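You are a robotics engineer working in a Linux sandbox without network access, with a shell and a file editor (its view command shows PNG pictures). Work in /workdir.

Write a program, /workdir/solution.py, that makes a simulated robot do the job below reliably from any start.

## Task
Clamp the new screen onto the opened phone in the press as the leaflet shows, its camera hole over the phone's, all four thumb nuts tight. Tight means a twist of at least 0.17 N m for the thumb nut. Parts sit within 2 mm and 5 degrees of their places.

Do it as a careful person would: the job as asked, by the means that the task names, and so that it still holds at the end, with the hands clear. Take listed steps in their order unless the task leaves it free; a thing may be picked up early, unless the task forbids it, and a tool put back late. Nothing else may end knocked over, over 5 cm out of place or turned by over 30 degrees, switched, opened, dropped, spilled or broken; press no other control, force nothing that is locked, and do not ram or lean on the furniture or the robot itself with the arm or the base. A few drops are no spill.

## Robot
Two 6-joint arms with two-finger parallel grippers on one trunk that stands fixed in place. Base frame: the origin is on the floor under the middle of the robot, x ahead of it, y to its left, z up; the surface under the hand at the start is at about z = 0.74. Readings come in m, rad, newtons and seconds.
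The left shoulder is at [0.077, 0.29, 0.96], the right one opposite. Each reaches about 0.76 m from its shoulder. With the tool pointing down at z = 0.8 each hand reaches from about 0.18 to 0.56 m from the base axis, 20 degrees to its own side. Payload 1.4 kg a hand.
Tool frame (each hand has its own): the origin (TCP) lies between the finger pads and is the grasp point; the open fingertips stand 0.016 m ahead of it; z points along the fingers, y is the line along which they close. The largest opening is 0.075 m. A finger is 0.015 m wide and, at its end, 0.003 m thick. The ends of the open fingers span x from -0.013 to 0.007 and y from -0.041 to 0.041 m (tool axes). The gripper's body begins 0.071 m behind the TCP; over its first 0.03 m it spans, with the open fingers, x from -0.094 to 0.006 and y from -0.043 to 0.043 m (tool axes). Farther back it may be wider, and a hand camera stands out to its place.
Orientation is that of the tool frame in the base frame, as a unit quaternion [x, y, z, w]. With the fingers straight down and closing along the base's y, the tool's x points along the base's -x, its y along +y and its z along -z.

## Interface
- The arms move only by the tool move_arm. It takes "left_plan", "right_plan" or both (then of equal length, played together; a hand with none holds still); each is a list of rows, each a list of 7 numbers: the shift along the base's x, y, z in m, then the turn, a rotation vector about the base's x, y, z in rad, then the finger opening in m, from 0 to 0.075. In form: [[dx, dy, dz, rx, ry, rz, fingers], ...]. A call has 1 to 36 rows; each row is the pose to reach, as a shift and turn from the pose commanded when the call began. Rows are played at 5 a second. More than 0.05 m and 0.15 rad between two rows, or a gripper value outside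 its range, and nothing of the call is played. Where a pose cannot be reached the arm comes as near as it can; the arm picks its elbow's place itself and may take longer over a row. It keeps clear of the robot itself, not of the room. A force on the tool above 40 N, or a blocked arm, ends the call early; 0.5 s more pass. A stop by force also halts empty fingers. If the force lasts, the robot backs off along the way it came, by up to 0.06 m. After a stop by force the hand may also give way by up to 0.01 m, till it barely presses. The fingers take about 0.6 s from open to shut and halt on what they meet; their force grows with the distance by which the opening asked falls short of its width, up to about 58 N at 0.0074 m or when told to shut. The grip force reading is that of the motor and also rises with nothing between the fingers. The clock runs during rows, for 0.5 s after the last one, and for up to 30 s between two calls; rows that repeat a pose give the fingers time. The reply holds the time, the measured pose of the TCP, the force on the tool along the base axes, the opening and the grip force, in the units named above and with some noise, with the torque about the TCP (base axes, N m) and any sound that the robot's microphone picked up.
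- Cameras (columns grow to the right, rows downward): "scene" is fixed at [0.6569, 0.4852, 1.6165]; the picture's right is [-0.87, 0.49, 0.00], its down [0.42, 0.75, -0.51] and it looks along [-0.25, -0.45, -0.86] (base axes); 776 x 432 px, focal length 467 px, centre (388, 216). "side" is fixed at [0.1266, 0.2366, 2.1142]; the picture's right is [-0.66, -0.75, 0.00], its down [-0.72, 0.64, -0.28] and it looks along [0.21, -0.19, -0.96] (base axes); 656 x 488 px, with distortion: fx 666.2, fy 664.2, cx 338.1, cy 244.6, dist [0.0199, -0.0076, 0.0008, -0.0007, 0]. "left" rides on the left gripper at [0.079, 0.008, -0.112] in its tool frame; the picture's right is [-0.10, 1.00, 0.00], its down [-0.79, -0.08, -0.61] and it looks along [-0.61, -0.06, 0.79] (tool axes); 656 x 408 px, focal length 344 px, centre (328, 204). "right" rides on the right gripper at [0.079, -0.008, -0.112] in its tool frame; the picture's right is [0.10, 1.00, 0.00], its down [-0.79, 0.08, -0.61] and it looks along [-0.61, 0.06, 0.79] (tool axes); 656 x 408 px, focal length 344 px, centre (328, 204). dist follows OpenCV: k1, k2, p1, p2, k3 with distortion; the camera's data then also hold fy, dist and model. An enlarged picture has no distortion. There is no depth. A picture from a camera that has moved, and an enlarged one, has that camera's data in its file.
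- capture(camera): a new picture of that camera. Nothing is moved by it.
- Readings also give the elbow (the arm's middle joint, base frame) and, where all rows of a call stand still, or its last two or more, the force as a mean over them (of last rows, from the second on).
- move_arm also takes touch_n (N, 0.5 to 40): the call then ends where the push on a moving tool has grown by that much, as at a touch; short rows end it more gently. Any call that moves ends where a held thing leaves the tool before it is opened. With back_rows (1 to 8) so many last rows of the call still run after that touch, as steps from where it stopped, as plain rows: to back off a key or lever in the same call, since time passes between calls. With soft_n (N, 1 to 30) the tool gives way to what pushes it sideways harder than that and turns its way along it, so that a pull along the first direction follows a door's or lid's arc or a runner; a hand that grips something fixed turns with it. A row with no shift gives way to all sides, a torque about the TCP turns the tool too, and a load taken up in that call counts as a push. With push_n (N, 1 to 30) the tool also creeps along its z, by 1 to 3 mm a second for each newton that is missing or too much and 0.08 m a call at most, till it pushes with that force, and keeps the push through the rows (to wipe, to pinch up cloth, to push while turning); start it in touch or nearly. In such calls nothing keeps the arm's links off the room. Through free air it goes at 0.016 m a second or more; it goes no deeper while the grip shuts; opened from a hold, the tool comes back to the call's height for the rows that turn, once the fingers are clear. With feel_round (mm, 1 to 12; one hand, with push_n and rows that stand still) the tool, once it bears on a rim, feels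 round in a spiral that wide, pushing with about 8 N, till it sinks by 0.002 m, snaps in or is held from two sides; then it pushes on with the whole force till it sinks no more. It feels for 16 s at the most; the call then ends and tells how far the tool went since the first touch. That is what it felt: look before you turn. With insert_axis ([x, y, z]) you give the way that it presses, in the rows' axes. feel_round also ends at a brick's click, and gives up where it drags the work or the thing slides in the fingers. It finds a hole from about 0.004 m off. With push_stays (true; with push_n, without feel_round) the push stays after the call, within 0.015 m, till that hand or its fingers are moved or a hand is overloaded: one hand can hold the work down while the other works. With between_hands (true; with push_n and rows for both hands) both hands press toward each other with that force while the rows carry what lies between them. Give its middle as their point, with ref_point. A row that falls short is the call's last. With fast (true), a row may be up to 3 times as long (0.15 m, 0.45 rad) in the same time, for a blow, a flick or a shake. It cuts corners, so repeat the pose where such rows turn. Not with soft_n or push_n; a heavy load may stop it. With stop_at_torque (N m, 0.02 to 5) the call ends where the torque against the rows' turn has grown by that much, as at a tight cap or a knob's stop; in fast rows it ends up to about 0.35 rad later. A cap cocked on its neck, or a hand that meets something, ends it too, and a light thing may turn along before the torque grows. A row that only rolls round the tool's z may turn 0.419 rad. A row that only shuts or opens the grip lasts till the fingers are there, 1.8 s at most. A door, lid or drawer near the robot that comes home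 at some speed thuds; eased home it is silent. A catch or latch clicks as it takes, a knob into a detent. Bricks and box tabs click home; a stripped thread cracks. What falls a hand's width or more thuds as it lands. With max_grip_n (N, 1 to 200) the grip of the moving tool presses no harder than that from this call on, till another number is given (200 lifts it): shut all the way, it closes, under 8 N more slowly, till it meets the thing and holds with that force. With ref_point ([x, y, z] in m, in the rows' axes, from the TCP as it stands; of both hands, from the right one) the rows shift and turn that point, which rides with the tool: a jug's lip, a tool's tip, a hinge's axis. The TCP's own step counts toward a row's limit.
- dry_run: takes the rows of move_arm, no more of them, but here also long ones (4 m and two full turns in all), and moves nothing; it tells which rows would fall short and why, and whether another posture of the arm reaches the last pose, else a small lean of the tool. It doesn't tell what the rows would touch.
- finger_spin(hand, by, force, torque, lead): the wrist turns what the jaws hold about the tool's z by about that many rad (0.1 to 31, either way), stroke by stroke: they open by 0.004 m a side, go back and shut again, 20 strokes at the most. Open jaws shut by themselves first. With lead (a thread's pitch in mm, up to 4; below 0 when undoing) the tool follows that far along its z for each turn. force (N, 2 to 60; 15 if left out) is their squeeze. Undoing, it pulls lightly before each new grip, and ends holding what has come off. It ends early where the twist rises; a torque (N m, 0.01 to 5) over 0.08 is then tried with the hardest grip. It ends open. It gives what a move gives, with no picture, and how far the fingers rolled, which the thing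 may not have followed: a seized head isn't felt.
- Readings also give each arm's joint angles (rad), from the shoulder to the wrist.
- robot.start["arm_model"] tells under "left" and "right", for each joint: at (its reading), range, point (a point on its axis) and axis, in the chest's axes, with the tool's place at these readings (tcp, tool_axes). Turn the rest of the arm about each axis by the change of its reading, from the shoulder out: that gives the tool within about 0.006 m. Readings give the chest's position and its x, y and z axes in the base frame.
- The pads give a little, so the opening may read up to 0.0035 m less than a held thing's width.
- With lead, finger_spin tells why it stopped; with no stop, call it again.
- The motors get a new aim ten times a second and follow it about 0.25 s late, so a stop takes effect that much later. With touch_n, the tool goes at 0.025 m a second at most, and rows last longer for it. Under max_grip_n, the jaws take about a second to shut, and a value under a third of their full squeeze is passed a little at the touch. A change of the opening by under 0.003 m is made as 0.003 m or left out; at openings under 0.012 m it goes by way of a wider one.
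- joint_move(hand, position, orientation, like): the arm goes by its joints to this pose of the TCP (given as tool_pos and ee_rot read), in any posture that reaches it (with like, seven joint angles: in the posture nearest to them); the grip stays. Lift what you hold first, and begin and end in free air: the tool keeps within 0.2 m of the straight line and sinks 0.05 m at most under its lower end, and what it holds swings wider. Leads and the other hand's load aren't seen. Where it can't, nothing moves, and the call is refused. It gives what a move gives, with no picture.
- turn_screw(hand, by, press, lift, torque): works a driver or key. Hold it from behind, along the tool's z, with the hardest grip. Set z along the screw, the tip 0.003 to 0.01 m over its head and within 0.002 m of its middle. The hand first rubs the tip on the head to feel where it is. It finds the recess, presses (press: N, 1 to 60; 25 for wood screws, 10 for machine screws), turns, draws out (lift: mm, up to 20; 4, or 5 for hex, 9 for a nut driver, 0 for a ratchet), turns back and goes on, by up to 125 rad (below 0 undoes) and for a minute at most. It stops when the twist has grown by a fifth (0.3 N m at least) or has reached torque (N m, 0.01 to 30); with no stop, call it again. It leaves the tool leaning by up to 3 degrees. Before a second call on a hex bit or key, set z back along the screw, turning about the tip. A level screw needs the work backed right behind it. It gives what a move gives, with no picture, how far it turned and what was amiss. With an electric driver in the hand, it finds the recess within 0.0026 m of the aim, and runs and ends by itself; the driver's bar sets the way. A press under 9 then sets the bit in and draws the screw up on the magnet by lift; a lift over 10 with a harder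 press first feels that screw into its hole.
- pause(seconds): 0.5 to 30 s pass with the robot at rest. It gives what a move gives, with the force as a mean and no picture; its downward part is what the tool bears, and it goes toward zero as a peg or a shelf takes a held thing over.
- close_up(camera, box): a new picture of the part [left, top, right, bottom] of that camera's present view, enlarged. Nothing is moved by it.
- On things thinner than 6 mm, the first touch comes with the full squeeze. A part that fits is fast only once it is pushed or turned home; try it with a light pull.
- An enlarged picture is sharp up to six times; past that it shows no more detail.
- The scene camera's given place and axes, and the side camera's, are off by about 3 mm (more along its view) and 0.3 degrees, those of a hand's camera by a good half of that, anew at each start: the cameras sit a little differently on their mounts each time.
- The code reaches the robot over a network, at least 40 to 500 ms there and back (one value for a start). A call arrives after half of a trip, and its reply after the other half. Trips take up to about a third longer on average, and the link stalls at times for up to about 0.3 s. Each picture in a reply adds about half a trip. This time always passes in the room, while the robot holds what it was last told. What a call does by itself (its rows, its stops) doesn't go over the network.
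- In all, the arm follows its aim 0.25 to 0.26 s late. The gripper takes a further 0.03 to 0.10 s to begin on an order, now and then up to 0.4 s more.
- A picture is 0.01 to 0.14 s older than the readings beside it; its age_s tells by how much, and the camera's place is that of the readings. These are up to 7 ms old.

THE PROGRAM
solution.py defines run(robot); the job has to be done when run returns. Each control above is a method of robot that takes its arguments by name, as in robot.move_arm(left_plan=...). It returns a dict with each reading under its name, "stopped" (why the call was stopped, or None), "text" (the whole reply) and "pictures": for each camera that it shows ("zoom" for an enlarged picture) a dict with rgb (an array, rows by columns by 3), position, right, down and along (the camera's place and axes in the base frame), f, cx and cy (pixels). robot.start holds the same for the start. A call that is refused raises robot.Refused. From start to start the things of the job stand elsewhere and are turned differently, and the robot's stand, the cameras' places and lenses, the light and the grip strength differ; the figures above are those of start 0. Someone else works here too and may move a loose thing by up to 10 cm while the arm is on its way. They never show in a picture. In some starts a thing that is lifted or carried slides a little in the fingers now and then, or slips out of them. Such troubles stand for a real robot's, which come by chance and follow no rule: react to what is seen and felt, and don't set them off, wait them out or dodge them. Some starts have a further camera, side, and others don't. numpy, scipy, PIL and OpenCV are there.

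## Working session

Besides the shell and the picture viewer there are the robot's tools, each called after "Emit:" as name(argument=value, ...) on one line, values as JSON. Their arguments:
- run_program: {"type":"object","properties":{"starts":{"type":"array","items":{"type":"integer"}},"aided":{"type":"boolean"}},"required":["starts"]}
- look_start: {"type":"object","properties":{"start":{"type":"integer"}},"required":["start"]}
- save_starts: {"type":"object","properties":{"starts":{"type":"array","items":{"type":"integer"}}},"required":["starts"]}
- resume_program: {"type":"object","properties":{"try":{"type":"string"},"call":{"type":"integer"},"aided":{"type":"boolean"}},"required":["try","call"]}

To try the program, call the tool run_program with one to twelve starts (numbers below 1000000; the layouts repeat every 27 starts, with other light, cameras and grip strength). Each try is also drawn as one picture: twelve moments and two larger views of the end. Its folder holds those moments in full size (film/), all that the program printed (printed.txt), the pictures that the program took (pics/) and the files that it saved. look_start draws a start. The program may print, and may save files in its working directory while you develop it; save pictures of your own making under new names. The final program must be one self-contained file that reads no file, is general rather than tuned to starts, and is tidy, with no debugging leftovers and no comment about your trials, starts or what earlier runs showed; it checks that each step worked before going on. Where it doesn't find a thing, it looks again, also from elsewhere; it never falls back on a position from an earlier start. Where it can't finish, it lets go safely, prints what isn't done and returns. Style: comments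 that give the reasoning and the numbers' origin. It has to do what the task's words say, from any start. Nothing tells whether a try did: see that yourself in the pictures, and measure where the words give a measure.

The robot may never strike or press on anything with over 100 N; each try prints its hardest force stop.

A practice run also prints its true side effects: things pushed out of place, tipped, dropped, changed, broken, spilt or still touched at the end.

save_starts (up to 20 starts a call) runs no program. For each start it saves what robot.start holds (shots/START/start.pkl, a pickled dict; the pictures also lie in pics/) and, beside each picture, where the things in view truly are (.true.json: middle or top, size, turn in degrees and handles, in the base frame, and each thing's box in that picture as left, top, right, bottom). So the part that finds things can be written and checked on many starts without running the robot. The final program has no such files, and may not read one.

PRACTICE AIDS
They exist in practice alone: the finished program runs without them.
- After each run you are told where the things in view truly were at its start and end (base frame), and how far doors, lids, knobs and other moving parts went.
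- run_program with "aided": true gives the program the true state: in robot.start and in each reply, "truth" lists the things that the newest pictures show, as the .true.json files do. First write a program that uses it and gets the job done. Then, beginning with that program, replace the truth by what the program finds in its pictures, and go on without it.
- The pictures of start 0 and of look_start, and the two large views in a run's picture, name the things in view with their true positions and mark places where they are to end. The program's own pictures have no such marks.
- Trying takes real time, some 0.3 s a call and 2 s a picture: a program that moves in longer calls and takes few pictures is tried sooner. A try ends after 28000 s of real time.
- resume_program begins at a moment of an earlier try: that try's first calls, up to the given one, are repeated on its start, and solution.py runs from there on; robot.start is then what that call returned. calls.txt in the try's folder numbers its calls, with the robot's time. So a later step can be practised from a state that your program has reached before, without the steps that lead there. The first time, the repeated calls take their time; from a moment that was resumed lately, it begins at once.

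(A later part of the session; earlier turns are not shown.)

```bash
cd /workdir && cat src/g_job.py
```

```text
# -------------------------------------------------------------------------------------------------- handling

class Handler(Bench):
    """Takes parts and puts them down."""

    def __init__(self, robot):
        super().__init__(robot)
        self.handled = None                 # the thing that is being worked on
        self.failures = 0                   # how often the present step has failed

    def whims(self, count):
        """Random extra costs for that many ways, so that a step that keeps failing is tried in other ways."""
        draws = np.random.default_rng(self.failures).gumbel(size=count)
        return .1 * max(self.failures - 1, 0) * (draws.max() - draws)

    def travel(self, arm, goal):
        """Goes up, across and down to `goal`, no higher than needed: a part that slips out should not fall far."""
        points, start, things = hand_skin(arm.opening), arm.pose, self.resting()
        if arm.load:
            points = np.vstack([points, arm.grip(HOLDS[arm.load.kind].skin)])
        for z in TABLE + np.arange(.02, .2, .012):      # the lowest way that leaves 15 mm for the arm's sag and swing
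            up, over = (pose.raised(max(z - pose.p[2], 0)) for pose in (start, goal))
            if all(pose(points)[:, 2].min() > TABLE + 15 * MM and gap(pose(points), things) > 14 * MM
                   for pose in [up] + arm.line(up, over, .015)):
                break
        if up.p[2] > start.p[2]:
            arm.move(up, step=.012)
        if np.linalg.norm(goal.p - start.p) > .1:
            arm.latest = np.zeros(6)
        arm.move(over)
        if over.p[2] > goal.p[2]:
            arm.move(goal, step=.012)

    def park(self, arm):
        if np.linalg.norm(arm.pose.p - arm.rest.p) > .05:
            self.travel(arm, arm.rest)

    def take_turn(self, arm):
        for other in self.arms:
            if other is not arm:
                self.park(other)

    def see(self, arm, thing, zoom=True):
        """Looks from the hand, and makes sure that the thing and the held part show about where they are expected."""
        wanted = [thing] + [arm.load] * bool(arm.load)
        target = thing if thing.kind == 'nut' or not thing.seat else None
        for focus, wide in [(wanted if zoom else (), 1), ((), 2)]:
            shown = self.look(arm, target, focus, wide)
            shown += [self.bed] * any(part.seat for part in shown)
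            lost = [part.kind for part in wanted if part not in shown]
            if not lost:
                return
        raise Trouble(f'the {arm.hand} camera does not show the {lost[0]} where it was')

    def vantage(self, tool):
        """Back along the fingers from a tool pose: safe even if the hand is 20 mm off, and with a wide view."""
        pose = tool @ Pose([.015, 0, -.11])
        return pose.raised(max(TABLE + .12 - pose.p[2], 0))

    def study(self, arm, thing):
        """Looks at a thing from a vantage, and then from close by with the fingertips 17 mm higher than the studs."""
        hold, over = HOLDS['pad'], flat(*thing.pose.p[:2], TABLE + .045)
        grasp = min(zip(hold.grasps, hold.costs), key=lambda way: way[1] + arm.strain(over @ way[0]))[0]
        self.take_turn(arm)
        self.travel(arm, self.vantage(over @ grasp))
        self.see(arm, thing, zoom=False)
        self.travel(arm, over.raised(.03) @ grasp)
        self.see(arm, thing)

    def planned(self, planner, thing, *more):
        """A plan for a thing.  Seen from afar, it may seem to be in a tighter spot than it is."""
        try:
            return planner(self, thing, *more)
        except Trouble:
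            self.study(min(self.arms, key=lambda arm: np.linalg.norm(arm.base - thing.pose.p)), thing)
            return planner(self, thing, *more)

    def pick(self, arm, thing, grasp, stop):
        """Closes in on a part by sight, takes it, and checks the opening and the picture for a sound hold."""
        def above(more):
            """The tool with its fingertips that far over the part, square to the line along which they close."""
            tool = thing.pose @ grasp
            up = np.cross(np.cross(tool.R[:, 1], [0, 0, 1]), tool.R[:, 1])
            return Pose(tool.p + (hold.height - hold.tip + 8 * MM * askew + more) * up / np.linalg.norm(up), tool.R)

        hold, askew = HOLDS[thing.kind], thing.askew
        self.handled, thing.pose = thing, stop.pose
        self.take_turn(arm)
        arm.opening = min(stop.opening, WIDE_OPEN)
        self.travel(arm, self.vantage(thing.pose @ grasp))
        self.see(arm, thing, zoom=False)
        self.travel(arm, above(.02))
        self.see(arm, thing)
        for _ in range(3):
            arm.move(above(4 * MM), step=.006)
            arm.settle(above(4 * MM), 1.2 * MM, rise=.4)
            self.see(arm, thing)
            off, across = arm.pose.minus(above(4 * MM)), arm.pose.R[:, 1]
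            # Across the fingers there are only millimetres to spare; along the part a miss matters less.
            miss = np.linalg.norm([off[:3] @ across, .5 * off[:3] @ np.cross(across, [0, 0, 1]), *.03 * off[3:]])
            if miss < 1.5 * MM:
                break
        log('  over', d6(off))  #dev
        if miss > 4 * MM:
            raise Trouble(f'the {arm.hand} hand does not get over the {thing.kind}')
        tool = thing.pose @ grasp
        if hold.tip and not askew:
            arm.move(tool, step=.004)
            arm.settle(tool, 1.2 * MM, rise=1)
        else:
            trays = self.all('parts tray') + self.all('phone tray')
            if abs(across[2]) > .2:         # the ground stops the lower finger; closer to the part it gets farther
                arm.touch_down(tool)
                arm.set_fingers(hold.width + 2 * MM)
            elif any(gap(tool.raised(3 * MM)(hand_skin(arm.opening + more * MM)), trays) <= 0 for more in (-6, 0, 6)):
                # A tray's rim is under a finger: the fingers go down to it, then closer to the part, then on.
                lowest = tool(hand_skin(arm.opening))[:, 2].min()
                arm.move(tool.raised(max(TABLE + RIM - 1.5 * MM - lowest, 0)), step=.004, push=NO_PUSH)
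                arm.set_fingers(hold.width + 2 * MM)
            arm.touch_down(tool)
            if arm.pose.p[2] < tool.p[2] - 2.5 * MM and not askew:      # nothing was under the fingertips to stop them
                arm.move(tool, step=.004)
                arm.settle(tool, 1.2 * MM, rise=1)
        arm.set_fingers(0, hold.force)
        log('  closed', mm([arm.width]), d6(arm.pose.minus(tool)), arm.force)  #dev
        if not hold.fits(arm.width):
            raise Trouble(f'the fingers did not close on the {thing.kind}')
        arm.load, arm.grip = thing, grasp.inv()
        if askew:                   # the hand may have stopped short, but the fingers centre and square the part
            lies, middle = arm.pose.inv() @ thing.pose, thing.solids[0].centre
            axes = turn(np.cross(lies.R @ (grasp.R[:, 1] * [1, 1, 0]), [0, 1, 0])) @ lies.R
            arm.grip = Pose(lies(middle) * [1, 0, 1] - axes @ middle, axes)
        if thing.kind == 'pad':             # it is squeezed narrower, and would else seem farther from the camera
            thing.solids = pad(arm.width / MM + .5)
        arm.move(arm.pose.raised(.02), step=.005)
        if thing not in self.look(arm, focus=[thing]) and thing not in self.look(arm, wide=2):
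            raise Trouble(f'the {thing.kind} does not show in the fingers')
        log('  grip', d6(arm.grip.inv().minus(grasp)))  #dev

    def release(self, arm, opening):
        thing = arm.load
        thing.pose = arm.pose @ arm.grip
        arm.set_fingers(opening)
        arm.load, thing.solids = None, MODELS[thing.kind]
        arm.move(arm.pose.raised(.025), step=.006)

    def put_down(self, arm, stop):
        """Sets the held part on the mat before the fingers open."""
        thing = arm.load
        self.travel(arm, stop.pose.raised(.02) @ arm.grip.inv())
        self.look(arm)
        arm.touch_down(stop.pose @ arm.grip.inv())
        self.release(arm, stop.opening)
        self.handled = None
        if thing.pose.tilt < 45 * DEG:
            thing.pose = flat(*thing.pose.p[:2], TABLE, thing.pose.yaw)

    def hover(self, arm, pose, within):
        """Brings the held part to a pose over the press, by sight."""
        for _ in range(3):
            arm.move(pose @ arm.grip.inv(), step=.006)
            arm.settle(pose @ arm.grip.inv(), within)
            self.see(arm, self.bed)
            miss = np.linalg.norm(arm.load.pose.minus(pose) * [1, 1, .7, .03, .06, .06])
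            if miss < 1.3 * within:
                break
        log('  hover', d6(arm.load.pose.minus(pose)))  #dev
        if miss > 4 * MM:
            raise Trouble(f'the {arm.hand} arm does not get the {arm.load.kind} over its place')

    def slide_in(self, arm, goal):
        """Lays a flat part between the guides, which leave it less room than the arm can hit.

        So it goes in with one corner first and is slid against the guides, which then line it up."""
        side, level = arm.side, goal.p[2] - TABLE
        corner = self.bed.pose @ Pose([-63 * MM, side * 30 * MM, level])

        def tilted(ahead, inward, height, pitch, roll):
            shift = np.array([ahead * MM, -side * inward * MM, GUIDE_TOP - level + height * MM])
            return corner @ Pose(shift, turn([-side * roll * DEG, -pitch * DEG, 0])) @ corner.inv() @ goal

        # The corner dips in (mm) till it has a firm bearing, and the tilts (degrees) keep the other corners above the
        # guides meanwhile.  The screen has only the 2.8 mm between the phone and the guides' tops, and is pressed down.
        deep, pitch, roll, down = (-2.8, 3, 6, -1.5) if arm.load.kind == 'screen' else (-7, 5, 10, 0)
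        self.travel(arm, tilted(9, 5, 32, pitch, roll) @ arm.grip.inv())
        self.see(arm, self.bed)
        self.hover(arm, tilted(9, 5, 4, pitch, roll), 1.3 * MM)
        # In, back against the near guide, level lengthwise, against the side guides, level across.  The pushes (N)
        # are too light to shift the bed.
        for way, push in [((3, 5, deep, pitch, roll), (0, 0, 0)),
                          ((0, 5, deep, pitch, roll), (-1.5, 0, down)),
                          ((0, 4, deep, 0, roll), (-1.2, 0, down)),
                          ((0, 0, deep, 0, roll), (-.6, 1.5, down)),
                          ((0, 0, deep, 0, 0), (-.4, 1.2, down))]:
            arm.move(tilted(*way) @ arm.grip.inv(), step=.005, push=np.array(push) * [1, side, 1])
            self.see(arm, self.bed)
        return goal

    def thread_on(self, arm, goal):
        """Sets the plate or a nut on the studs, and returns where it seems to belong.

        The hand's camera looks nearly level, and may misjudge the studs' distance by 4 mm.  So the part is rubbed
        lightly to and fro on their tops, along the line of sight, till it sinks."""
        part = arm.load
        recess = 4 * MM * (part.kind == 'plate')        # the plate's rim, with the holes, begins that far up
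        top = goal.raised(TABLE + STUD_TOP - goal.p[2] - recess)
        self.travel(arm, top.raised(.02) @ arm.grip.inv())
        self.see(arm, self.bed)
        sight = (top.p - (arm.pose @ arm.lens).p) * [1, 1, 0]
        for rub in [(0, 2, 4), (-4, -2, 0, 2), (4, 2, 0, -2, -4)]:
            poses = [Pose(top.p + along * MM * sight / np.linalg.norm(sight), top.R) for along in rub]
            self.hover(arm, poses[0].raised(3 * MM), .8 * MM)
            for pose in poses:
                arm.move(pose.raised(-1.5 * MM) @ arm.grip.inv(), step=.0015, push=np.array([0, 0, -.7]))
                log('  rub', d6((arm.pose @ arm.grip).minus(top)), arm.force)  #dev
                if (arm.pose @ arm.grip).p[2] < top.p[2] - 2.7 * MM:       # more than the height can be misjudged by
                    return Pose([*(arm.pose @ arm.grip).p[:2], goal.p[2]], goal.R)
            arm.move(arm.pose.raised(6 * MM), step=.003)
        return goal

    def insert(self, arm, stop):
        """Puts the held part into the press, and lets go only when it is seen to be down all round."""
        thing, on_studs = arm.load, arm.load.kind in ('nut', 'plate')
        # How far off and how high (mm) the camera may make it seem; stuck on a stud's step the plate is 5 mm high.
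        play, height = {'nut': (6.5, 1.5), 'plate': (3.5, 3.5)}.get(thing.kind, (3, 1.6))
        for _ in range(3):
            place = self.thread_on(arm, stop.pose) if on_studs else self.slide_in(arm, stop.pose)
            tool = place @ arm.grip.inv()
            if not arm.touch_down(tool) or thing.kind == 'plate':
                arm.jiggle(tool)
                arm.touch_down(tool)
            self.see(arm, self.bed)
            miss = thing.pose.p - stop.pose.p
            corners = thing.pose(np.array(CORNERS) @ np.diag(thing.high)[:2])[:, 2] - stop.pose.p[2]
            log('  end', d6(thing.pose.minus(stop.pose)), mm(corners), arm.force, tr(thing.kind)[:1] if thing.kind != 'nut' else '')  #dev
            if np.linalg.norm(miss[:2]) < play * MM and (miss[2] if on_studs else corners.max()) < height * MM:
                break
        else:
            raise Trouble(f'the {thing.kind} does not go down in the press')
        self.release(arm, stop.opening)
        thing.pose = thing.seat = stop.pose
        self.see(arm, thing)
        log('  placed', d6(thing.pose.minus(stop.pose)))  #dev

    def bring(self, thing, goal, aside=False):
        """Brings a part to its place in the press, or for now `aside` to the mat."""
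        for _ in range(4):
            arm, grasp, start, end, final = self.planned(plan, thing, goal, aside)
            log('plan', thing.kind, describe((arm, grasp, start, end, final)))  #dev
            self.pick(arm, thing, grasp, start)
            if final:
                return self.insert(arm, end)
            self.put_down(arm, end)
            if aside:
                return
        raise Trouble(f'no way to the press was found for the {thing.kind}')

    def let_go(self, arm):
        """After a mishap: frees the hand without dropping anything."""
        arm.wait()
        if arm.load and abs(arm.width - HOLDS[arm.load.kind].width) < 6 * MM:
            attitude = Pose(R=arm.load.pose.R) if arm.load.askew else Pose()
            self.put_down(arm, plan_relief(self, arm, arm.load.kind, arm.grip.inv(), attitude))
        elif arm.opening == 0 and arm.width > 3 * MM:
            arm.set_fingers(arm.width + 12 * MM)
        arm.load = None
        if arm.pose.p[2] < TABLE + .09:
            arm.move(arm.pose.raised(.04), step=.008)


# The fingers slip on a nut at 0.006 to 0.008 N m for each newton of grip.  So the light grip (N) cannot overdo it
# in a brisk stroke, and the hard one reaches TWIST (N m).  That is the 0.17 N m asked for, plus 0.1 N m that may
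# be the joints' friction, plus a margin.
SPIN_GRIP, HARD_GRIP, TWIST = 15, 55, .3


class Spanner:
    """A hand that turns a nut on its stud stroke by stroke.  It leans, so it goes round the nut as on a cone."""

    def __init__(self, handler, nut, longest):
        self.handler, self.nut, handler.handled = handler, nut, nut
        for _ in range(3):
            self.arm, self.grasp, self.first, self.last = plan_strokes(handler, nut, longest)
            log('strokes', self.arm.hand, 'lean %.0f' % (np.arccos(-self.grasp.R[2, 2]) / DEG), dg([self.first, self.last]))  #dev
            handler.take_turn(self.arm)
            self.arm.opening = STROKE_OPENING
            # The readings' error changes on the way round, and may turn out to put an end of the stroke out of reach.
            tools = [self.tool(heading) for heading in np.linspace(self.last, self.first, 3)]
            for tool in tools:
                handler.travel(self.arm, tool.raised(.03))
                self.gauge()
            log('  strains', [round(float(self.arm.effort(tool)), 2) for tool in tools])  #dev
            if max(map(self.arm.effort, tools)) < 1.5 * EASY:
                break
        self.heading, self.strokes = self.first, 0
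        self.arm.move(self.tool(self.first), step=.006)

    def tool(self, heading):
        return flat(*self.nut.seat.p, heading) @ self.grasp

    def gauge(self):
        """Looks at the nut's height.  Counting turns is more exact, unless the nut has not followed the fingers."""
        self.handler.see(self.arm, self.nut)
        log('  gauge', mm(self.nut.pose.p - self.nut.seat.p), mm([self.nut.seat.p[2] - TABLE]), nut_yaw(self.nut))  #dev
        if abs(self.nut.pose.p[2] - self.nut.seat.p[2]) > .8 * MM:
            height = np.clip(self.nut.pose.p[2] - TABLE, NUT_DOWN, NUT_SET_ON)
            self.nut.seat = flat(*self.nut.seat.p[:2], TABLE + height)

    def swing(self, end, brisk, **options):
        """Goes round to the heading `end`, by 17 or 4 degrees a row; brisk rows start and end gently."""
        count = int(abs(end - self.heading) / (17 if brisk else 4) / DEG) + 1
        shares = np.linspace(0, 1, count + 1 + brisk)[1:]
        shares -= brisk * np.sin(2 * np.pi * shares) / 12
        whole = self.arm.move(*[self.tool(self.heading + (end - self.heading) * share) for share in shares],
                              step=.15, fast=brisk, **options)
        self.heading = end + wrap((self.arm.pose @ self.grasp.inv()).yaw - end)
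        return whole

    def grip(self, force):
        """Shuts the fingers on the nut.  Counting on the readings alone, they would drift off it in time."""
        arm = self.arm
        if force > SPIN_GRIP or self.strokes % 6 == 0:
            self.gauge()
            arm.settle(self.tool(self.first), 2 * MM, rise=1)
        arm.set_fingers(0, force)
        if not HOLDS['nut'].fits(arm.width):
            log('  MISSED', mm([arm.width]), d6(arm.pose.minus(self.tool(self.first))))  #dev
            raise Trouble('the fingers did not close on a nut')

    def stroke(self, most, brisk):
        """Grips the nut and turns by `most` at the most.  Returns how far, and whether the nut held against it."""
        arm, nut = self.arm, self.nut
        if self.strokes:
            self.swing(self.first, True)
        self.grip(SPIN_GRIP if brisk else HARD_GRIP)
        before = arm.pose.minus(self.tool(self.first))  #dev
        whole = self.swing(max(self.last, self.first - most), brisk, push=NO_PUSH, stop_at_torque=TWIST)
        angle, self.strokes = self.first - self.heading, self.strokes + 1
        if not brisk or not whole or self.strokes % 6 == 1: log('  stroke %.0f' % (angle / DEG), whole, d6(before), 'end', d6(arm.pose.minus(self.tool(self.heading))), mm([arm.width]), _robot[0][arm.hand + '_grip_force'], arm.force, arm.torque * 100, nut_yaw(nut))  #dev
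        if not HOLDS['nut'].fits(arm.width):
            raise Trouble('the fingers slipped off a nut')
        nut.seat = nut.seat.raised(max(-PITCH * angle / (2 * np.pi), TABLE + NUT_DOWN - nut.seat.p[2]))
        arm.opening = STROKE_OPENING
        return angle, not whole or arm.torque[2] > .75 * TWIST       # weak fingers slip before the stop is reached

    def leave(self):
        self.arm.move(self.arm.pose.raised(.025), step=.006)
        self.gauge()
```

```bash
cd /workdir && cat dev/t66.py; python3 dev/t66.py 054 2>&1 | tail -120
```

```text
import re,glob,sys,numpy as np
for f in sorted(sum([glob.glob('/workdir/runs/%s_*/log.txt'%a) for a in sys.argv[1:]],[])):
    out=[];on=False;prev=None;last=None
    for l in open(f):
        if 'STEP' in l:
            on='tighten' in l
            if on: out.append('| n'+l.strip()[-1]); last=None
        m=re.search(r'gauge .* T (-?[\d.]+)',l)
        if m and on:
            y=float(m[1])
            if last is not None: out.append('(%.0f)'%((prev-y+90)%360-90)); last=None
            prev=y
        m=re.search(r'stroke (-?\d+) (True|False) .*\) ([\d.]+) \[([^\]]*)\] \[([^\]]*)\] T (-?[\d.]+)',l)
        if m and on: out.append(' %s%s:%.0f'%(m[1],'s' if m[2]=='False' else 'w',float(m[5].split()[2]))); g=m[3]; last=1
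    print(f.split('/')[3][9:],g,''.join(out))
216 58.4 | n1 72w:3(71) 71w:9(69) 15s:-5(15) 8s:-4(5)| n2 71w:14(70) 37s:-5(37) 9s:-5(10)| n3 72w:1(71) 51s:-3(51) 13s:-2(4)| n4 72w:5(72) 71w:17(65) 5s:-5(3) 2s:-1(3)| n1 8s:1(0) 7s:-6(0)| n2 4s:-7(4) 6s:-5(2)| n3 2s:-6(-1) 12s:-4(0) 3s:-2(4) 2s:1(4) 5s:-6(0) 5s:-6(0)
217 52.1 | n1 72w:5(72) 72w:11(70) 19s:0(20) 10s:-4(0)| n2 71w:15(71) 34s:-2(34) 18s:-5(13)| n3 72w:3(71) 54s:-2(54) 10s:-2(1)| n4 72w:0(72) 70w:27(69) 13s:-5(3)| n1 10s:-4(0) 10s:-4(0)| n2 5s:1(5) 5s:-4(6)| n3 10s:-5(0) 12s:-4(2) 1s:-7(-2) 13s:-2(2) 1s:-6(4) 2s:-9(3)
220 52.1 
223 58.3 | n1 72w:5(71) 71w:22(71) 8s:-5(8) 22s:-10(15)| n2 71w:15(70) 5s:2(5) 28w:29(28)| n3 72w:4(71) 48s:-1(48) 5s:-2(4)| n4 72w:-2(71) 65s:-5(67) 3s:-5(2)| n1 1s:-4(0) 2s:-12(0)| n2 25s:-1(26) 2s:-11(2)| n3 8s:-3(5) 7s:-2(1) 2s:-5(-1) 8s:-3(0) 1s:-3(1) 2s:-9(4)
225 57.5 | n1 72w:-1(71) 71w:9(72) 8s:-4(8) 12s:0(4)| n2 71w:13(70) 56s:-7(44) 7s:-3(9)| n3 72w:-1(71) 59s:-2(61) 7s:-3(6)| n4 72w:5(72) 70w:30(65) 10s:-8(0)| n1 12s:-4(1) 4s:-9(-1)| n2 6s:-8(2) 9s:-3(2)| n3 4s:-8(5) 3s:-14(0) 2s:-10(-1) 7s:-4(0) 6s:-8(0) 7s:0(0)
229 54.0 | n1 72w:6(72) 71w:7(69) 18s:-3(18) 9s:-11(2)| n2 71w:8(70) 48s:1(47) 9s:-7(1)| n3 40w:1(39) 40w:5(41) 39w:19(35) 10s:-10(1) 3s:-11(-1)| n4 71w:-1(72) 72w:-1(71) 49s:-5(50) 16s:0(6)| n1 2s:-3(0) 2s:-7(0)| n2 20s:-4(20) 4s:-5(3)| n3 3s:-12(-1) 11s:-10(1) 1s:-6(2) 30w:3(30) 2s:-2(3) 2s:-1(2)
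230 58.7 | n1 72w:4(72) 67s:-9(68) 7s:-6(2)| n2 71w:12(70) 45s:-2(46) 2s:-5(2)| n3 72w:5(72) 69s:-9(59) 3s:-6(-2)| n4 72w:3(73) 64s:-5(63) 4s:-5(1)| n1 12s:0(1) 8s:-5(0)| n2 6s:-10(6) 5s:-4(5)| n3 6s:-3(1) 6s:-5(0) 2s:-4(0) 13s:-5(6) 1s:-6(2) 2s:-4(2)
233 55.1 | n1 72w:2(71) 72w:10(75) 11s:-8(4) 15s:-7(3)| n2 71w:10(69) 65s:-6(54) 16s:-1(10)| n3 72w:4(72) 71w:11(71) 15s:-3(6) 17s:-4(2)| n4 72w:7(74) 71w:13(69) 20s:-7(21) 9s:-3(0)| n1 14s:-9(0) 15s:-7(0)| n2 22s:-4(7) 6s:-2(7)| n3 9s:-6(0) 8s:0(0) 3s:-12(-2) 9s:-2(0) 1s:-6(1) 2s:-7(1)
234 56.9 | n1 72w:7(73) 72w:8(70) 40s:-8(38) 2s:3(3)| n2 72w:10(71) 53s:0(54) 4s:-4(4)| n3 72w:0(70) 57s:-4(59) 4s:-4(0)| n4 72w:2(74) 71w:16(66) 16s:-1(5) 17s:-2(1)| n1 1s:-4(0) 2s:-3(0)| n2 8s:-5(9) 7s:-1(5)| n3 4s:-5(-1) 18s:-2(3) 2s:-2(0) 20s:-8(3) 3s:-5(-1) 6s:-4(1)
235 58.1 | n1 71w:5(72) 70w:12(69) 24s:-4(12) 9s:0(10)| n2 71w:14(65) 53s:-5(51) 6s:-9(1)| n3 72w:0(72) 50s:-5(51) 29w:8(17) 1s:-8(1) 2s:-8(0)| n4 71w:3(72) 69s:6(70) 5s:-11(2)| n1 71w:2(68) 3s:0(-1) 1s:12(-2)| n2 41s:-6(41) 11s:-3(1)| n3 18s:-3(1) 3s:-10(-2)| n4 15s:0(15) 2s:-5(0)| n1 1s:6(0) 1s:7(0) 1s:-6(0) 20s:0(4) 11s:-5(2) 11s:0(0)
```

```bash
cd /workdir && ls runs/054_start229; grep -n "STEP tighten" runs/054_start229/log.txt; awk '/STEP tightening nut 1/{f=1} f' runs/054_start229/log.txt | grep -E "STEP|stroke|tight|POST|strains|TROUBLE|Trouble" | cut -c1-260
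```

```text
calls.txt
film
film.png
log.txt
looks.pkl
pics
printed.txt
solution.py
state_1027.pkl
state_1058.pkl
state_1102.pkl
state_1140.pkl
state_1162.pkl
state_1191.pkl
state_1219.pkl
state_125.pkl
state_210.pkl
state_265.pkl
state_315.pkl
state_355.pkl
state_398.pkl
state_40.pkl
state_444.pkl
state_48.pkl
state_501.pkl
state_615.pkl
state_705.pkl
state_913.pkl
state_984.pkl
state_start.pkl
v009_j_screen.jpg
v010_j_phone.jpg
v011_j_plate.jpg
v012_j_pad.jpg
v026_j_screen.jpg
v027_j_phone.jpg
v028_j_plate.jpg
v029_j_pad.jpg
v034_cal.jpg
v037_look.jpg
v040_look.jpg
v041_cal.jpg
v045_look.jpg
v048_look.jpg
v051_look.jpg
v054_look.jpg
v059_look.jpg
v067_look.jpg
v072_look.jpg
v080_look.jpg
v083_look.jpg
v087_look.jpg
v093_look.jpg
v097_look.jpg
v1001_look.jpg
v1007_look.jpg
v1018_look.jpg
v1027_look.jpg
v102_look.jpg
v1032_look.jpg
v1035_look.jpg
v1038_look.jpg
v1041_look.jpg
v1046_look.jpg
v1052_look.jpg
v1058_look.jpg
v105_look.jpg
v1062_look.jpg
v1065_look.jpg
v1069_look.jpg
v1072_look.jpg
v1077_look.jpg
v1085_look.jpg
v108_look.jpg
v1092_look.jpg
v1097_look.jpg
v1102_look.jpg
v1107_look.jpg
v1110_look.jpg
v1113_look.jpg
v1116_look.jpg
v111_look.jpg
v1123_look.jpg
v1129_look.jpg
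v1134_look.jpg
v1140_look.jpg
v1143_look.jpg
v1146_look.jpg
v1149_look.jpg
v114_look.jpg
v1152_look.jpg
v1157_look.jpg
v1162_look.jpg
v1167_look.jpg
v1170_look.jpg
v1173_look.jpg
v1176_look.jpg
v117_look.jpg
v1184_look.jpg
v1191_look.jpg
v1195_look.jpg
v1198_look.jpg
v1201_look.jpg
v1204_look.jpg
v1212_look.jpg
v1219_look.jpg
v121_look.jpg
v1223_look.jpg
v1226_look.jpg
v1229_look.jpg
v1232_look.jpg
v1234_look.jpg
v1240_look.jpg
v1242_look.jpg
v1245_look.jpg
v1252_look.jpg
v1255_look.jpg
v125_look.jpg
v1260_look.jpg
v1263_look.jpg
v1266_look.jpg
v1269_look.jpg
v1271_look.jpg
v1276_look.jpg
v1278_look.jpg
v1281_look.jpg
v1287_look.jpg
v128_look.jpg
v1290_look.jpg
v131_look.jpg
v134_look.jpg
v140_look.jpg
v144_look.jpg
v157_j_screen.jpg
v158_j_phone.jpg
v159_j_plate.jpg
v166_look.jpg
v169_look.jpg
v172_look.jpg
v178_look.jpg
v183_look.jpg
v187_look.jpg
v190_look.jpg
v193_look.jpg
v196_look.jpg
v199_look.jpg
v202_look.jpg
v206_look.jpg
v210_look.jpg
v213_look.jpg
v216_look.jpg
v221_look.jpg
v227_look.jpg
v232_look.jpg
v242_look.jpg
v245_look.jpg
v248_look.jpg
v251_look.jpg
v254_look.jpg
v257_look.jpg
v261_look.jpg
v265_look.jpg
v269_look.jpg
v272_look.jpg
v276_look.jpg
v283_look.jpg
v288_look.jpg
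v293_look.jpg
v298_look.jpg
v311_look.jpg
v315_look.jpg
v319_look.jpg
v322_look.jpg
v328_look.jpg
v334_look.jpg
v339_look.jpg
v345_look.jpg
v351_look.jpg
v355_look.jpg
v360_look.jpg
v363_look.jpg
v369_look.jpg
v377_look.jpg
v381_look.jpg
v389_look.jpg
v394_look.jpg
v398_look.jpg
v402_look.jpg
v405_look.jpg
v411_look.jpg
v417_look.jpg
v419_look.jpg
v422_look.jpg
v430_look.jpg
v434_look.jpg
v440_look.jpg
v444_look.jpg
v448_look.jpg
v451_look.jpg
v454_look.jpg
v459_look.jpg
v464_look.jpg
v474_look.jpg
v477_look.jpg
v480_look.jpg
v485_look.jpg
v488_look.jpg
v492_look.jpg
v497_look.jpg
v501_look.jpg
v506_look.jpg
v509_look.jpg
v512_look.jpg
v515_look.jpg
v537_look.jpg
v557_look.jpg
v578_look.jpg
v598_look.jpg
v615_look.jpg
v620_look.jpg
v623_look.jpg
v628_look.jpg
v631_look.jpg
v651_look.jpg
v671_look.jpg
v691_look.jpg
v705_look.jpg
v709_look.jpg
v712_look.jpg
v715_look.jpg
v718_look.jpg
v738_look.jpg
v760_look.jpg
v784_look.jpg
v806_look.jpg
v828_look.jpg
v850_look.jpg
v873_look.jpg
v893_look.jpg
v913_look.jpg
v918_look.jpg
v921_look.jpg
v924_look.jpg
v927_look.jpg
v947_look.jpg
v967_look.jpg
v984_look.jpg
v987_look.jpg
v990_look.jpg
v993_look.jpg
v996_look.jpg
337:[2805|984|1644s] STEP tightening nut 1
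364:[2949|1027|1712s] STEP tightening nut 2
388:[3066|1058|1775s] STEP tightening nut 3
418:[3201|1102|1840s] STEP tightening nut 4
445:[3304|1140|1911s] STEP tightening nut 1
466:[3343|1162|1941s] STEP tightening nut 2
487:[3402|1191|1989s] STEP tightening nut 3
[2805|984|1644s] STEP tightening nut 1
[2806|984|1644s] strokes left lean 44 (16.0 -56.0)
[2822|993|1658s]   strains [1.53, 0.24, 1.12]
[2852|998|1669s]   stroke 72 True (-0.1 -0.4 -0.1)(0.1 0.2 -0.2) end (-0.1 0.0 -1.0)(0.2 0.0 -0.0) (22.2) 53.3 [ 1.4 -0.9 -1.9] [ 6. 29.  6.] T -41.0 0.786
[2893|1004|1684s]   stroke 71 True (1.0 -0.1 1.8)(-0.0 -0.2 -0.1) end (0.5 0.4 -0.4)(0.0 0.1 0.0) (22.6) 54.2 [-0.8  0.3 -0.3] [ 4. 17.  7.] T -110.0 0.786
[2923|1015|1698s]   stroke 18 False (0.4 -0.4 0.4)(0.2 0.3 0.0) end (-0.2 -0.1 -0.3)(0.1 -0.3 0.0) (22.6) 54.0 [ 0.4 -0.1 -0.7] [23. -3. -3.] T -128.0 0.786
[2943|1024|1709s]   stroke 9 False (0.1 0.0 -2.2)(0.2 0.8 0.1) end (-0.1 -0.1 -3.1)(-0.3 -0.1 -0.0) (22.2) 53.8 [-1.1  1.9  0.7] [ -7. -13. -11.] T -130.0 0.786
[2949|1027|1712s] tight 0 after 170 [(5.0, 0.786), (16.0, 0.786), (-130.0, 0.786), (62.0, 0.786)]
[2949|1027|1712s] DUMP tightening_nut_1
[2949|1027|1712s] STEP tightening nut 2
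[2950|1027|1712s] strokes right lean 36 (64.0 -8.0)
[2975|1038|1736s]   strains [0.47, 0.15, 0.35]
[3008|1043|1750s]   stroke 71 True (0.1 -0.9 -0.4)(0.1 0.2 -0.1) end (-1.0 0.5 -0.8)(-0.2 -0.1 -0.0) (22.6) 53.8 [-1.4 -1.9  0.2] [-2.  5.  8.] T -65.0 0.786
[3041|1049|1763s]   stroke 48 False (-0.5 -0.0 0.2)(0.1 -0.0 -0.1) end (-0.8 -0.4 -1.6)(-0.5 0.4 0.0) (22.6) 54.2 [ 0.3 -0.1  0.2] [12.  3.  1.] T -112.0 0.786
[3059|1055|1772s]   stroke 9 False (0.4 0.4 -0.2)(0.0 -0.4 0.1) end (1.3 0.7 -0.8)(0.1 -1.0 -0.0) (22.2) 54.1 [-1.3 -0.7  0. ] [10. 18. -7.] T -113.0 0.786
[3066|1058|1775s] tight 1 after 128 [(-113.0, 0.786), (16.0, 0.786), (-130.0, 0.786), (62.0, 0.786)]
[3066|1058|1775s] DUMP tightening_nut_2
[3066|1058|1775s] STEP tightening nut 3
[3067|1058|1775s] strokes right lean 48 (48.0 8.0)
[3083|1069|1789s]   strains [0.74, 0.44, 0.88]
[3104|1074|1799s]   stroke 40 True (-0.8 -0.4 -0.6)(-0.3 0.6 0.3) end (-2.1 0.1 -2.1)(-0.3 0.6 0.0) (22.6) 53.9 [-2.3 -2.7 -0.6] [5. 0. 1.] T -23.0 0.786
[3134|1082|1810s]   stroke 40 True (0.1 -0.3 0.0)(-0.1 0.3 -0.2) end (-1.5 0.2 -2.0)(-0.1 0.3 0.0) (22.2) 53.4 [-3.7 -1.8  1.3] [ 19. -21.   5.] T -64.0 0.786
[3168|1089|1823s]   stroke 39 True (0.6 -0.1 0.4)(-0.0 -0.1 -0.1) end (-0.5 -0.7 -2.8)(-0.4 0.4 0.0) (22.2) 53.6 [-2.1 -2.1  0.7] [ 3. 10. 19.] T -99.0 0.786
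[3184|1094|1830s]   stroke 10 False (0.5 -0.3 -0.9)(0.2 -0.4 0.3) end (1.7 -0.7 -1.0)(-0.4 -0.5 -0.0) (22.2) 54.1 [ 1.4 -0.1 -0.8] [  9.  21. -10.] T -100.0 0.786
[3196|1099|1836s]   stroke 3 False (1.0 1.1 1.2)(-0.5 -0.2 -0.4) end (1.1 0.7 -0.2)(-0.1 -0.5 -0.0) (22.6) 54.8 [-3.7 -1.4 -2.9] [ 24. -17. -11.] T -99.0 0.786
[3201|1102|1840s] tight 2 after 132 [(-99.0, 0.786), (-99.0, 0.786), (-121.0, 0.786), (62.0, 0.786)]
[3201|1102|1840s] DUMP tightening_nut_3
[3201|1102|1840s] STEP tightening nut 4
[3202|1102|1840s] strokes left lean 28 (16.0 -56.0)
[3224|1113|1864s]   strains [0.29, 0.17, 0.34]
[3246|1120|1877s]   stroke 71 True (0.4 -0.5 0.1)(-0.2 0.2 0.4) end (-0.3 0.2 -2.0)(-0.7 -0.3 -0.0) (22.2) 54.0 [-1.2  0.2 -0.1] [ 3. 25. -1.] T -10.0 0.786
[3267|1126|1888s]   stroke 72 True (0.8 0.1 0.2)(0.1 0.1 -0.3) end (0.1 0.6 -1.2)(-0.6 -0.5 0.0) (22.6) 53.6 [ 0.7 -0.4  0. ] [-2. 39. -1.] T -81.0 0.786
[3286|1131|1899s]   stroke 49 False (0.5 -0.1 -0.4)(0.2 0.1 0.2) end (-0.4 0.2 -1.3)(-0.1 -0.1 0.0) (22.6) 54.7 [ 0.3 -0.9 -1.2] [ 13. -13.  -5.] T -131.0 0.786
[3299|1137|1908s]   stroke 16 False (-0.0 -0.3 -0.8)(0.2 0.2 -0.2) end (0.1 -0.5 -1.4)(-0.3 -0.2 -0.0) (22.2) 54.3 [-0.4 -1.2  1.2] [18. -5.  0.] T -137.0 0.786
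[3304|1140|1911s] tight 3 after 209 [(-99.0, 0.786), (-99.0, 0.786), (-121.0, 0.786), (-137.0, 0.786)]
[3304|1140|1911s] DUMP tightening_nut_4
[3304|1140|1911s] STEP tightening nut 1
[3304|1140|1911s] strokes left lean 44 (16.0 -56.0)
[3320|1149|1924s]   strains [1.42, 0.24, 1.1]
[3328|1154|1932s]   stroke 2 False (0.7 -0.4 1.2)(0.2 0.2 -0.1) end (0.1 -0.7 0.5)(0.0 -0.4 -0.0) (22.2) 54.6 [-0.7  0.9 -2. ] [ 9.  3. -3.] T -121.0 0.786
[3338|1159|1938s]   stroke 2 False (1.0 -0.1 0.4)(0.1 0.1 0.1) end (0.5 -1.0 -0.6)(-0.1 -0.1 -0.0) (22.2) 54.1 [-1.4  2.3 -2.7] [ 2. -3. -7.] T -121.0 0.786
[3343|1162|1941s] tight 0 after 4 [(-99.0, 0.786), (-99.0, 0.786), (-121.0, 0.786), (-137.0, 0.786)]
[3343|1162|1941s] DUMP tightening_nut_1
[3343|1162|1941s] STEP tightening nut 2
[3344|1162|1941s] strokes right lean 36 (64.0 -8.0)
[3367|1173|1965s]   strains [0.45, 0.15, 0.33]
[3386|1181|1977s]   stroke 20 False (0.2 0.3 -0.1)(-0.1 0.2 0.1) end (0.2 -0.6 -1.3)(0.3 -0.5 -0.0) (22.2) 53.8 [-1.   0.  -0.6] [ 4.  0. -4.] T -119.0 0.786
[3397|1188|1985s]   stroke 4 False (0.8 1.0 -0.1)(-0.0 -0.2 -0.4) end (0.8 -0.2 -1.1)(0.0 -0.5 -0.0) (22.6) 54.1 [-1.3 -0.6  0.2] [11. 11. -5.] T -122.0 0.786
[3402|1191|1989s] tight 1 after 24 [(-122.0, 0.786), (-99.0, 0.786), (-121.0, 0.786), (-137.0, 0.786)]
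[3402|1191|1989s] DUMP tightening_nut_2
[3402|1191|1989s] STEP tightening nut 3
[3403|1191|1989s] strokes right lean 48 (48.0 8.0)
[3416|1201|2002s]   strains [0.71, 0.43, 0.86]
[3430|1209|2012s]   stroke 3 False (0.4 0.6 -1.3)(-0.0 -0.2 0.0) end (0.9 -0.9 -2.0)(0.2 -0.3 -0.0) (22.6) 53.7 [0.5 1.  0.1] [ 14.  10. -12.] T -98.0 0.786
[3445|1216|2021s]   stroke 11 False (1.0 0.8 3.7)(0.1 -0.3 0.1) end (2.4 0.3 2.5)(0.0 -1.2 -0.0) (22.2) 53.8 [ 0.6  0.2 -0.5] [  7.  -1. -10.] T -99.0 0.786
[3451|1219|2024s] tight 2 after 14 [(-122.0, 0.786), (-99.0, 0.786), (-121.0, 0.786), (-137.0, 0.786)]
[3451|1219|2024s] DUMP tightening_nut_3
[3452|1219|2024s] strokes left lean 28 (16.0 -56.0)
[3474|1229|2047s]   strains [0.3, 0.17, 0.35]
[3489|1237|2057s]   stroke 1 False (0.3 -0.4 -1.6)(0.1 0.5 0.2) end (-0.1 -0.7 -2.1)(-0.0 0.2 -0.0) (22.6) 54.1 [-1.   0.5  0.5] [-1.  4. -6.] T -139.0 0.786
[3521|1249|2072s]   stroke 30 True (-0.7 0.3 -2.9)(0.1 0.6 0.4) end (-1.2 -0.1 -2.8)(0.3 0.3 -0.0) (22.6) 54.4 [ 1.4 -0.2  0.3] [-10.  -6.   3.] T -169.0 0.786
[3529|1252|2075s] POST nut 4 [(0.17, 1, True, 2.0), (0.3, 30, np.False_, 30.0)]
[3535|1255|2079s] strokes right lean 36 (64.0 -8.0)
[3560|1266|2102s]   strains [0.45, 0.15, 0.34]
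[3576|1273|2112s]   stroke 2 False (-0.4 -0.8 -1.2)(0.1 0.1 0.3) end (-0.3 -1.4 -0.9)(0.0 -0.3 -0.0) (22.6) 53.8 [-0.9 -0.3 -3.3] [-1.  5. -2.] T -125.0 0.786
[3614|1284|2124s]   stroke 2 False (-0.1 0.6 -1.2)(-0.2 0.2 0.1) end (0.2 -0.5 -2.0)(-0.1 -0.4 -0.0) (22.6) 54.0 [-0.1  0.9  0. ] [ 1. 10. -1.] T -128.0 0.786
[3624|1287|2127s] POST nut 2 [(0.17, 2, True, 3.0), (0.3, 2, True, 2.0)]
```

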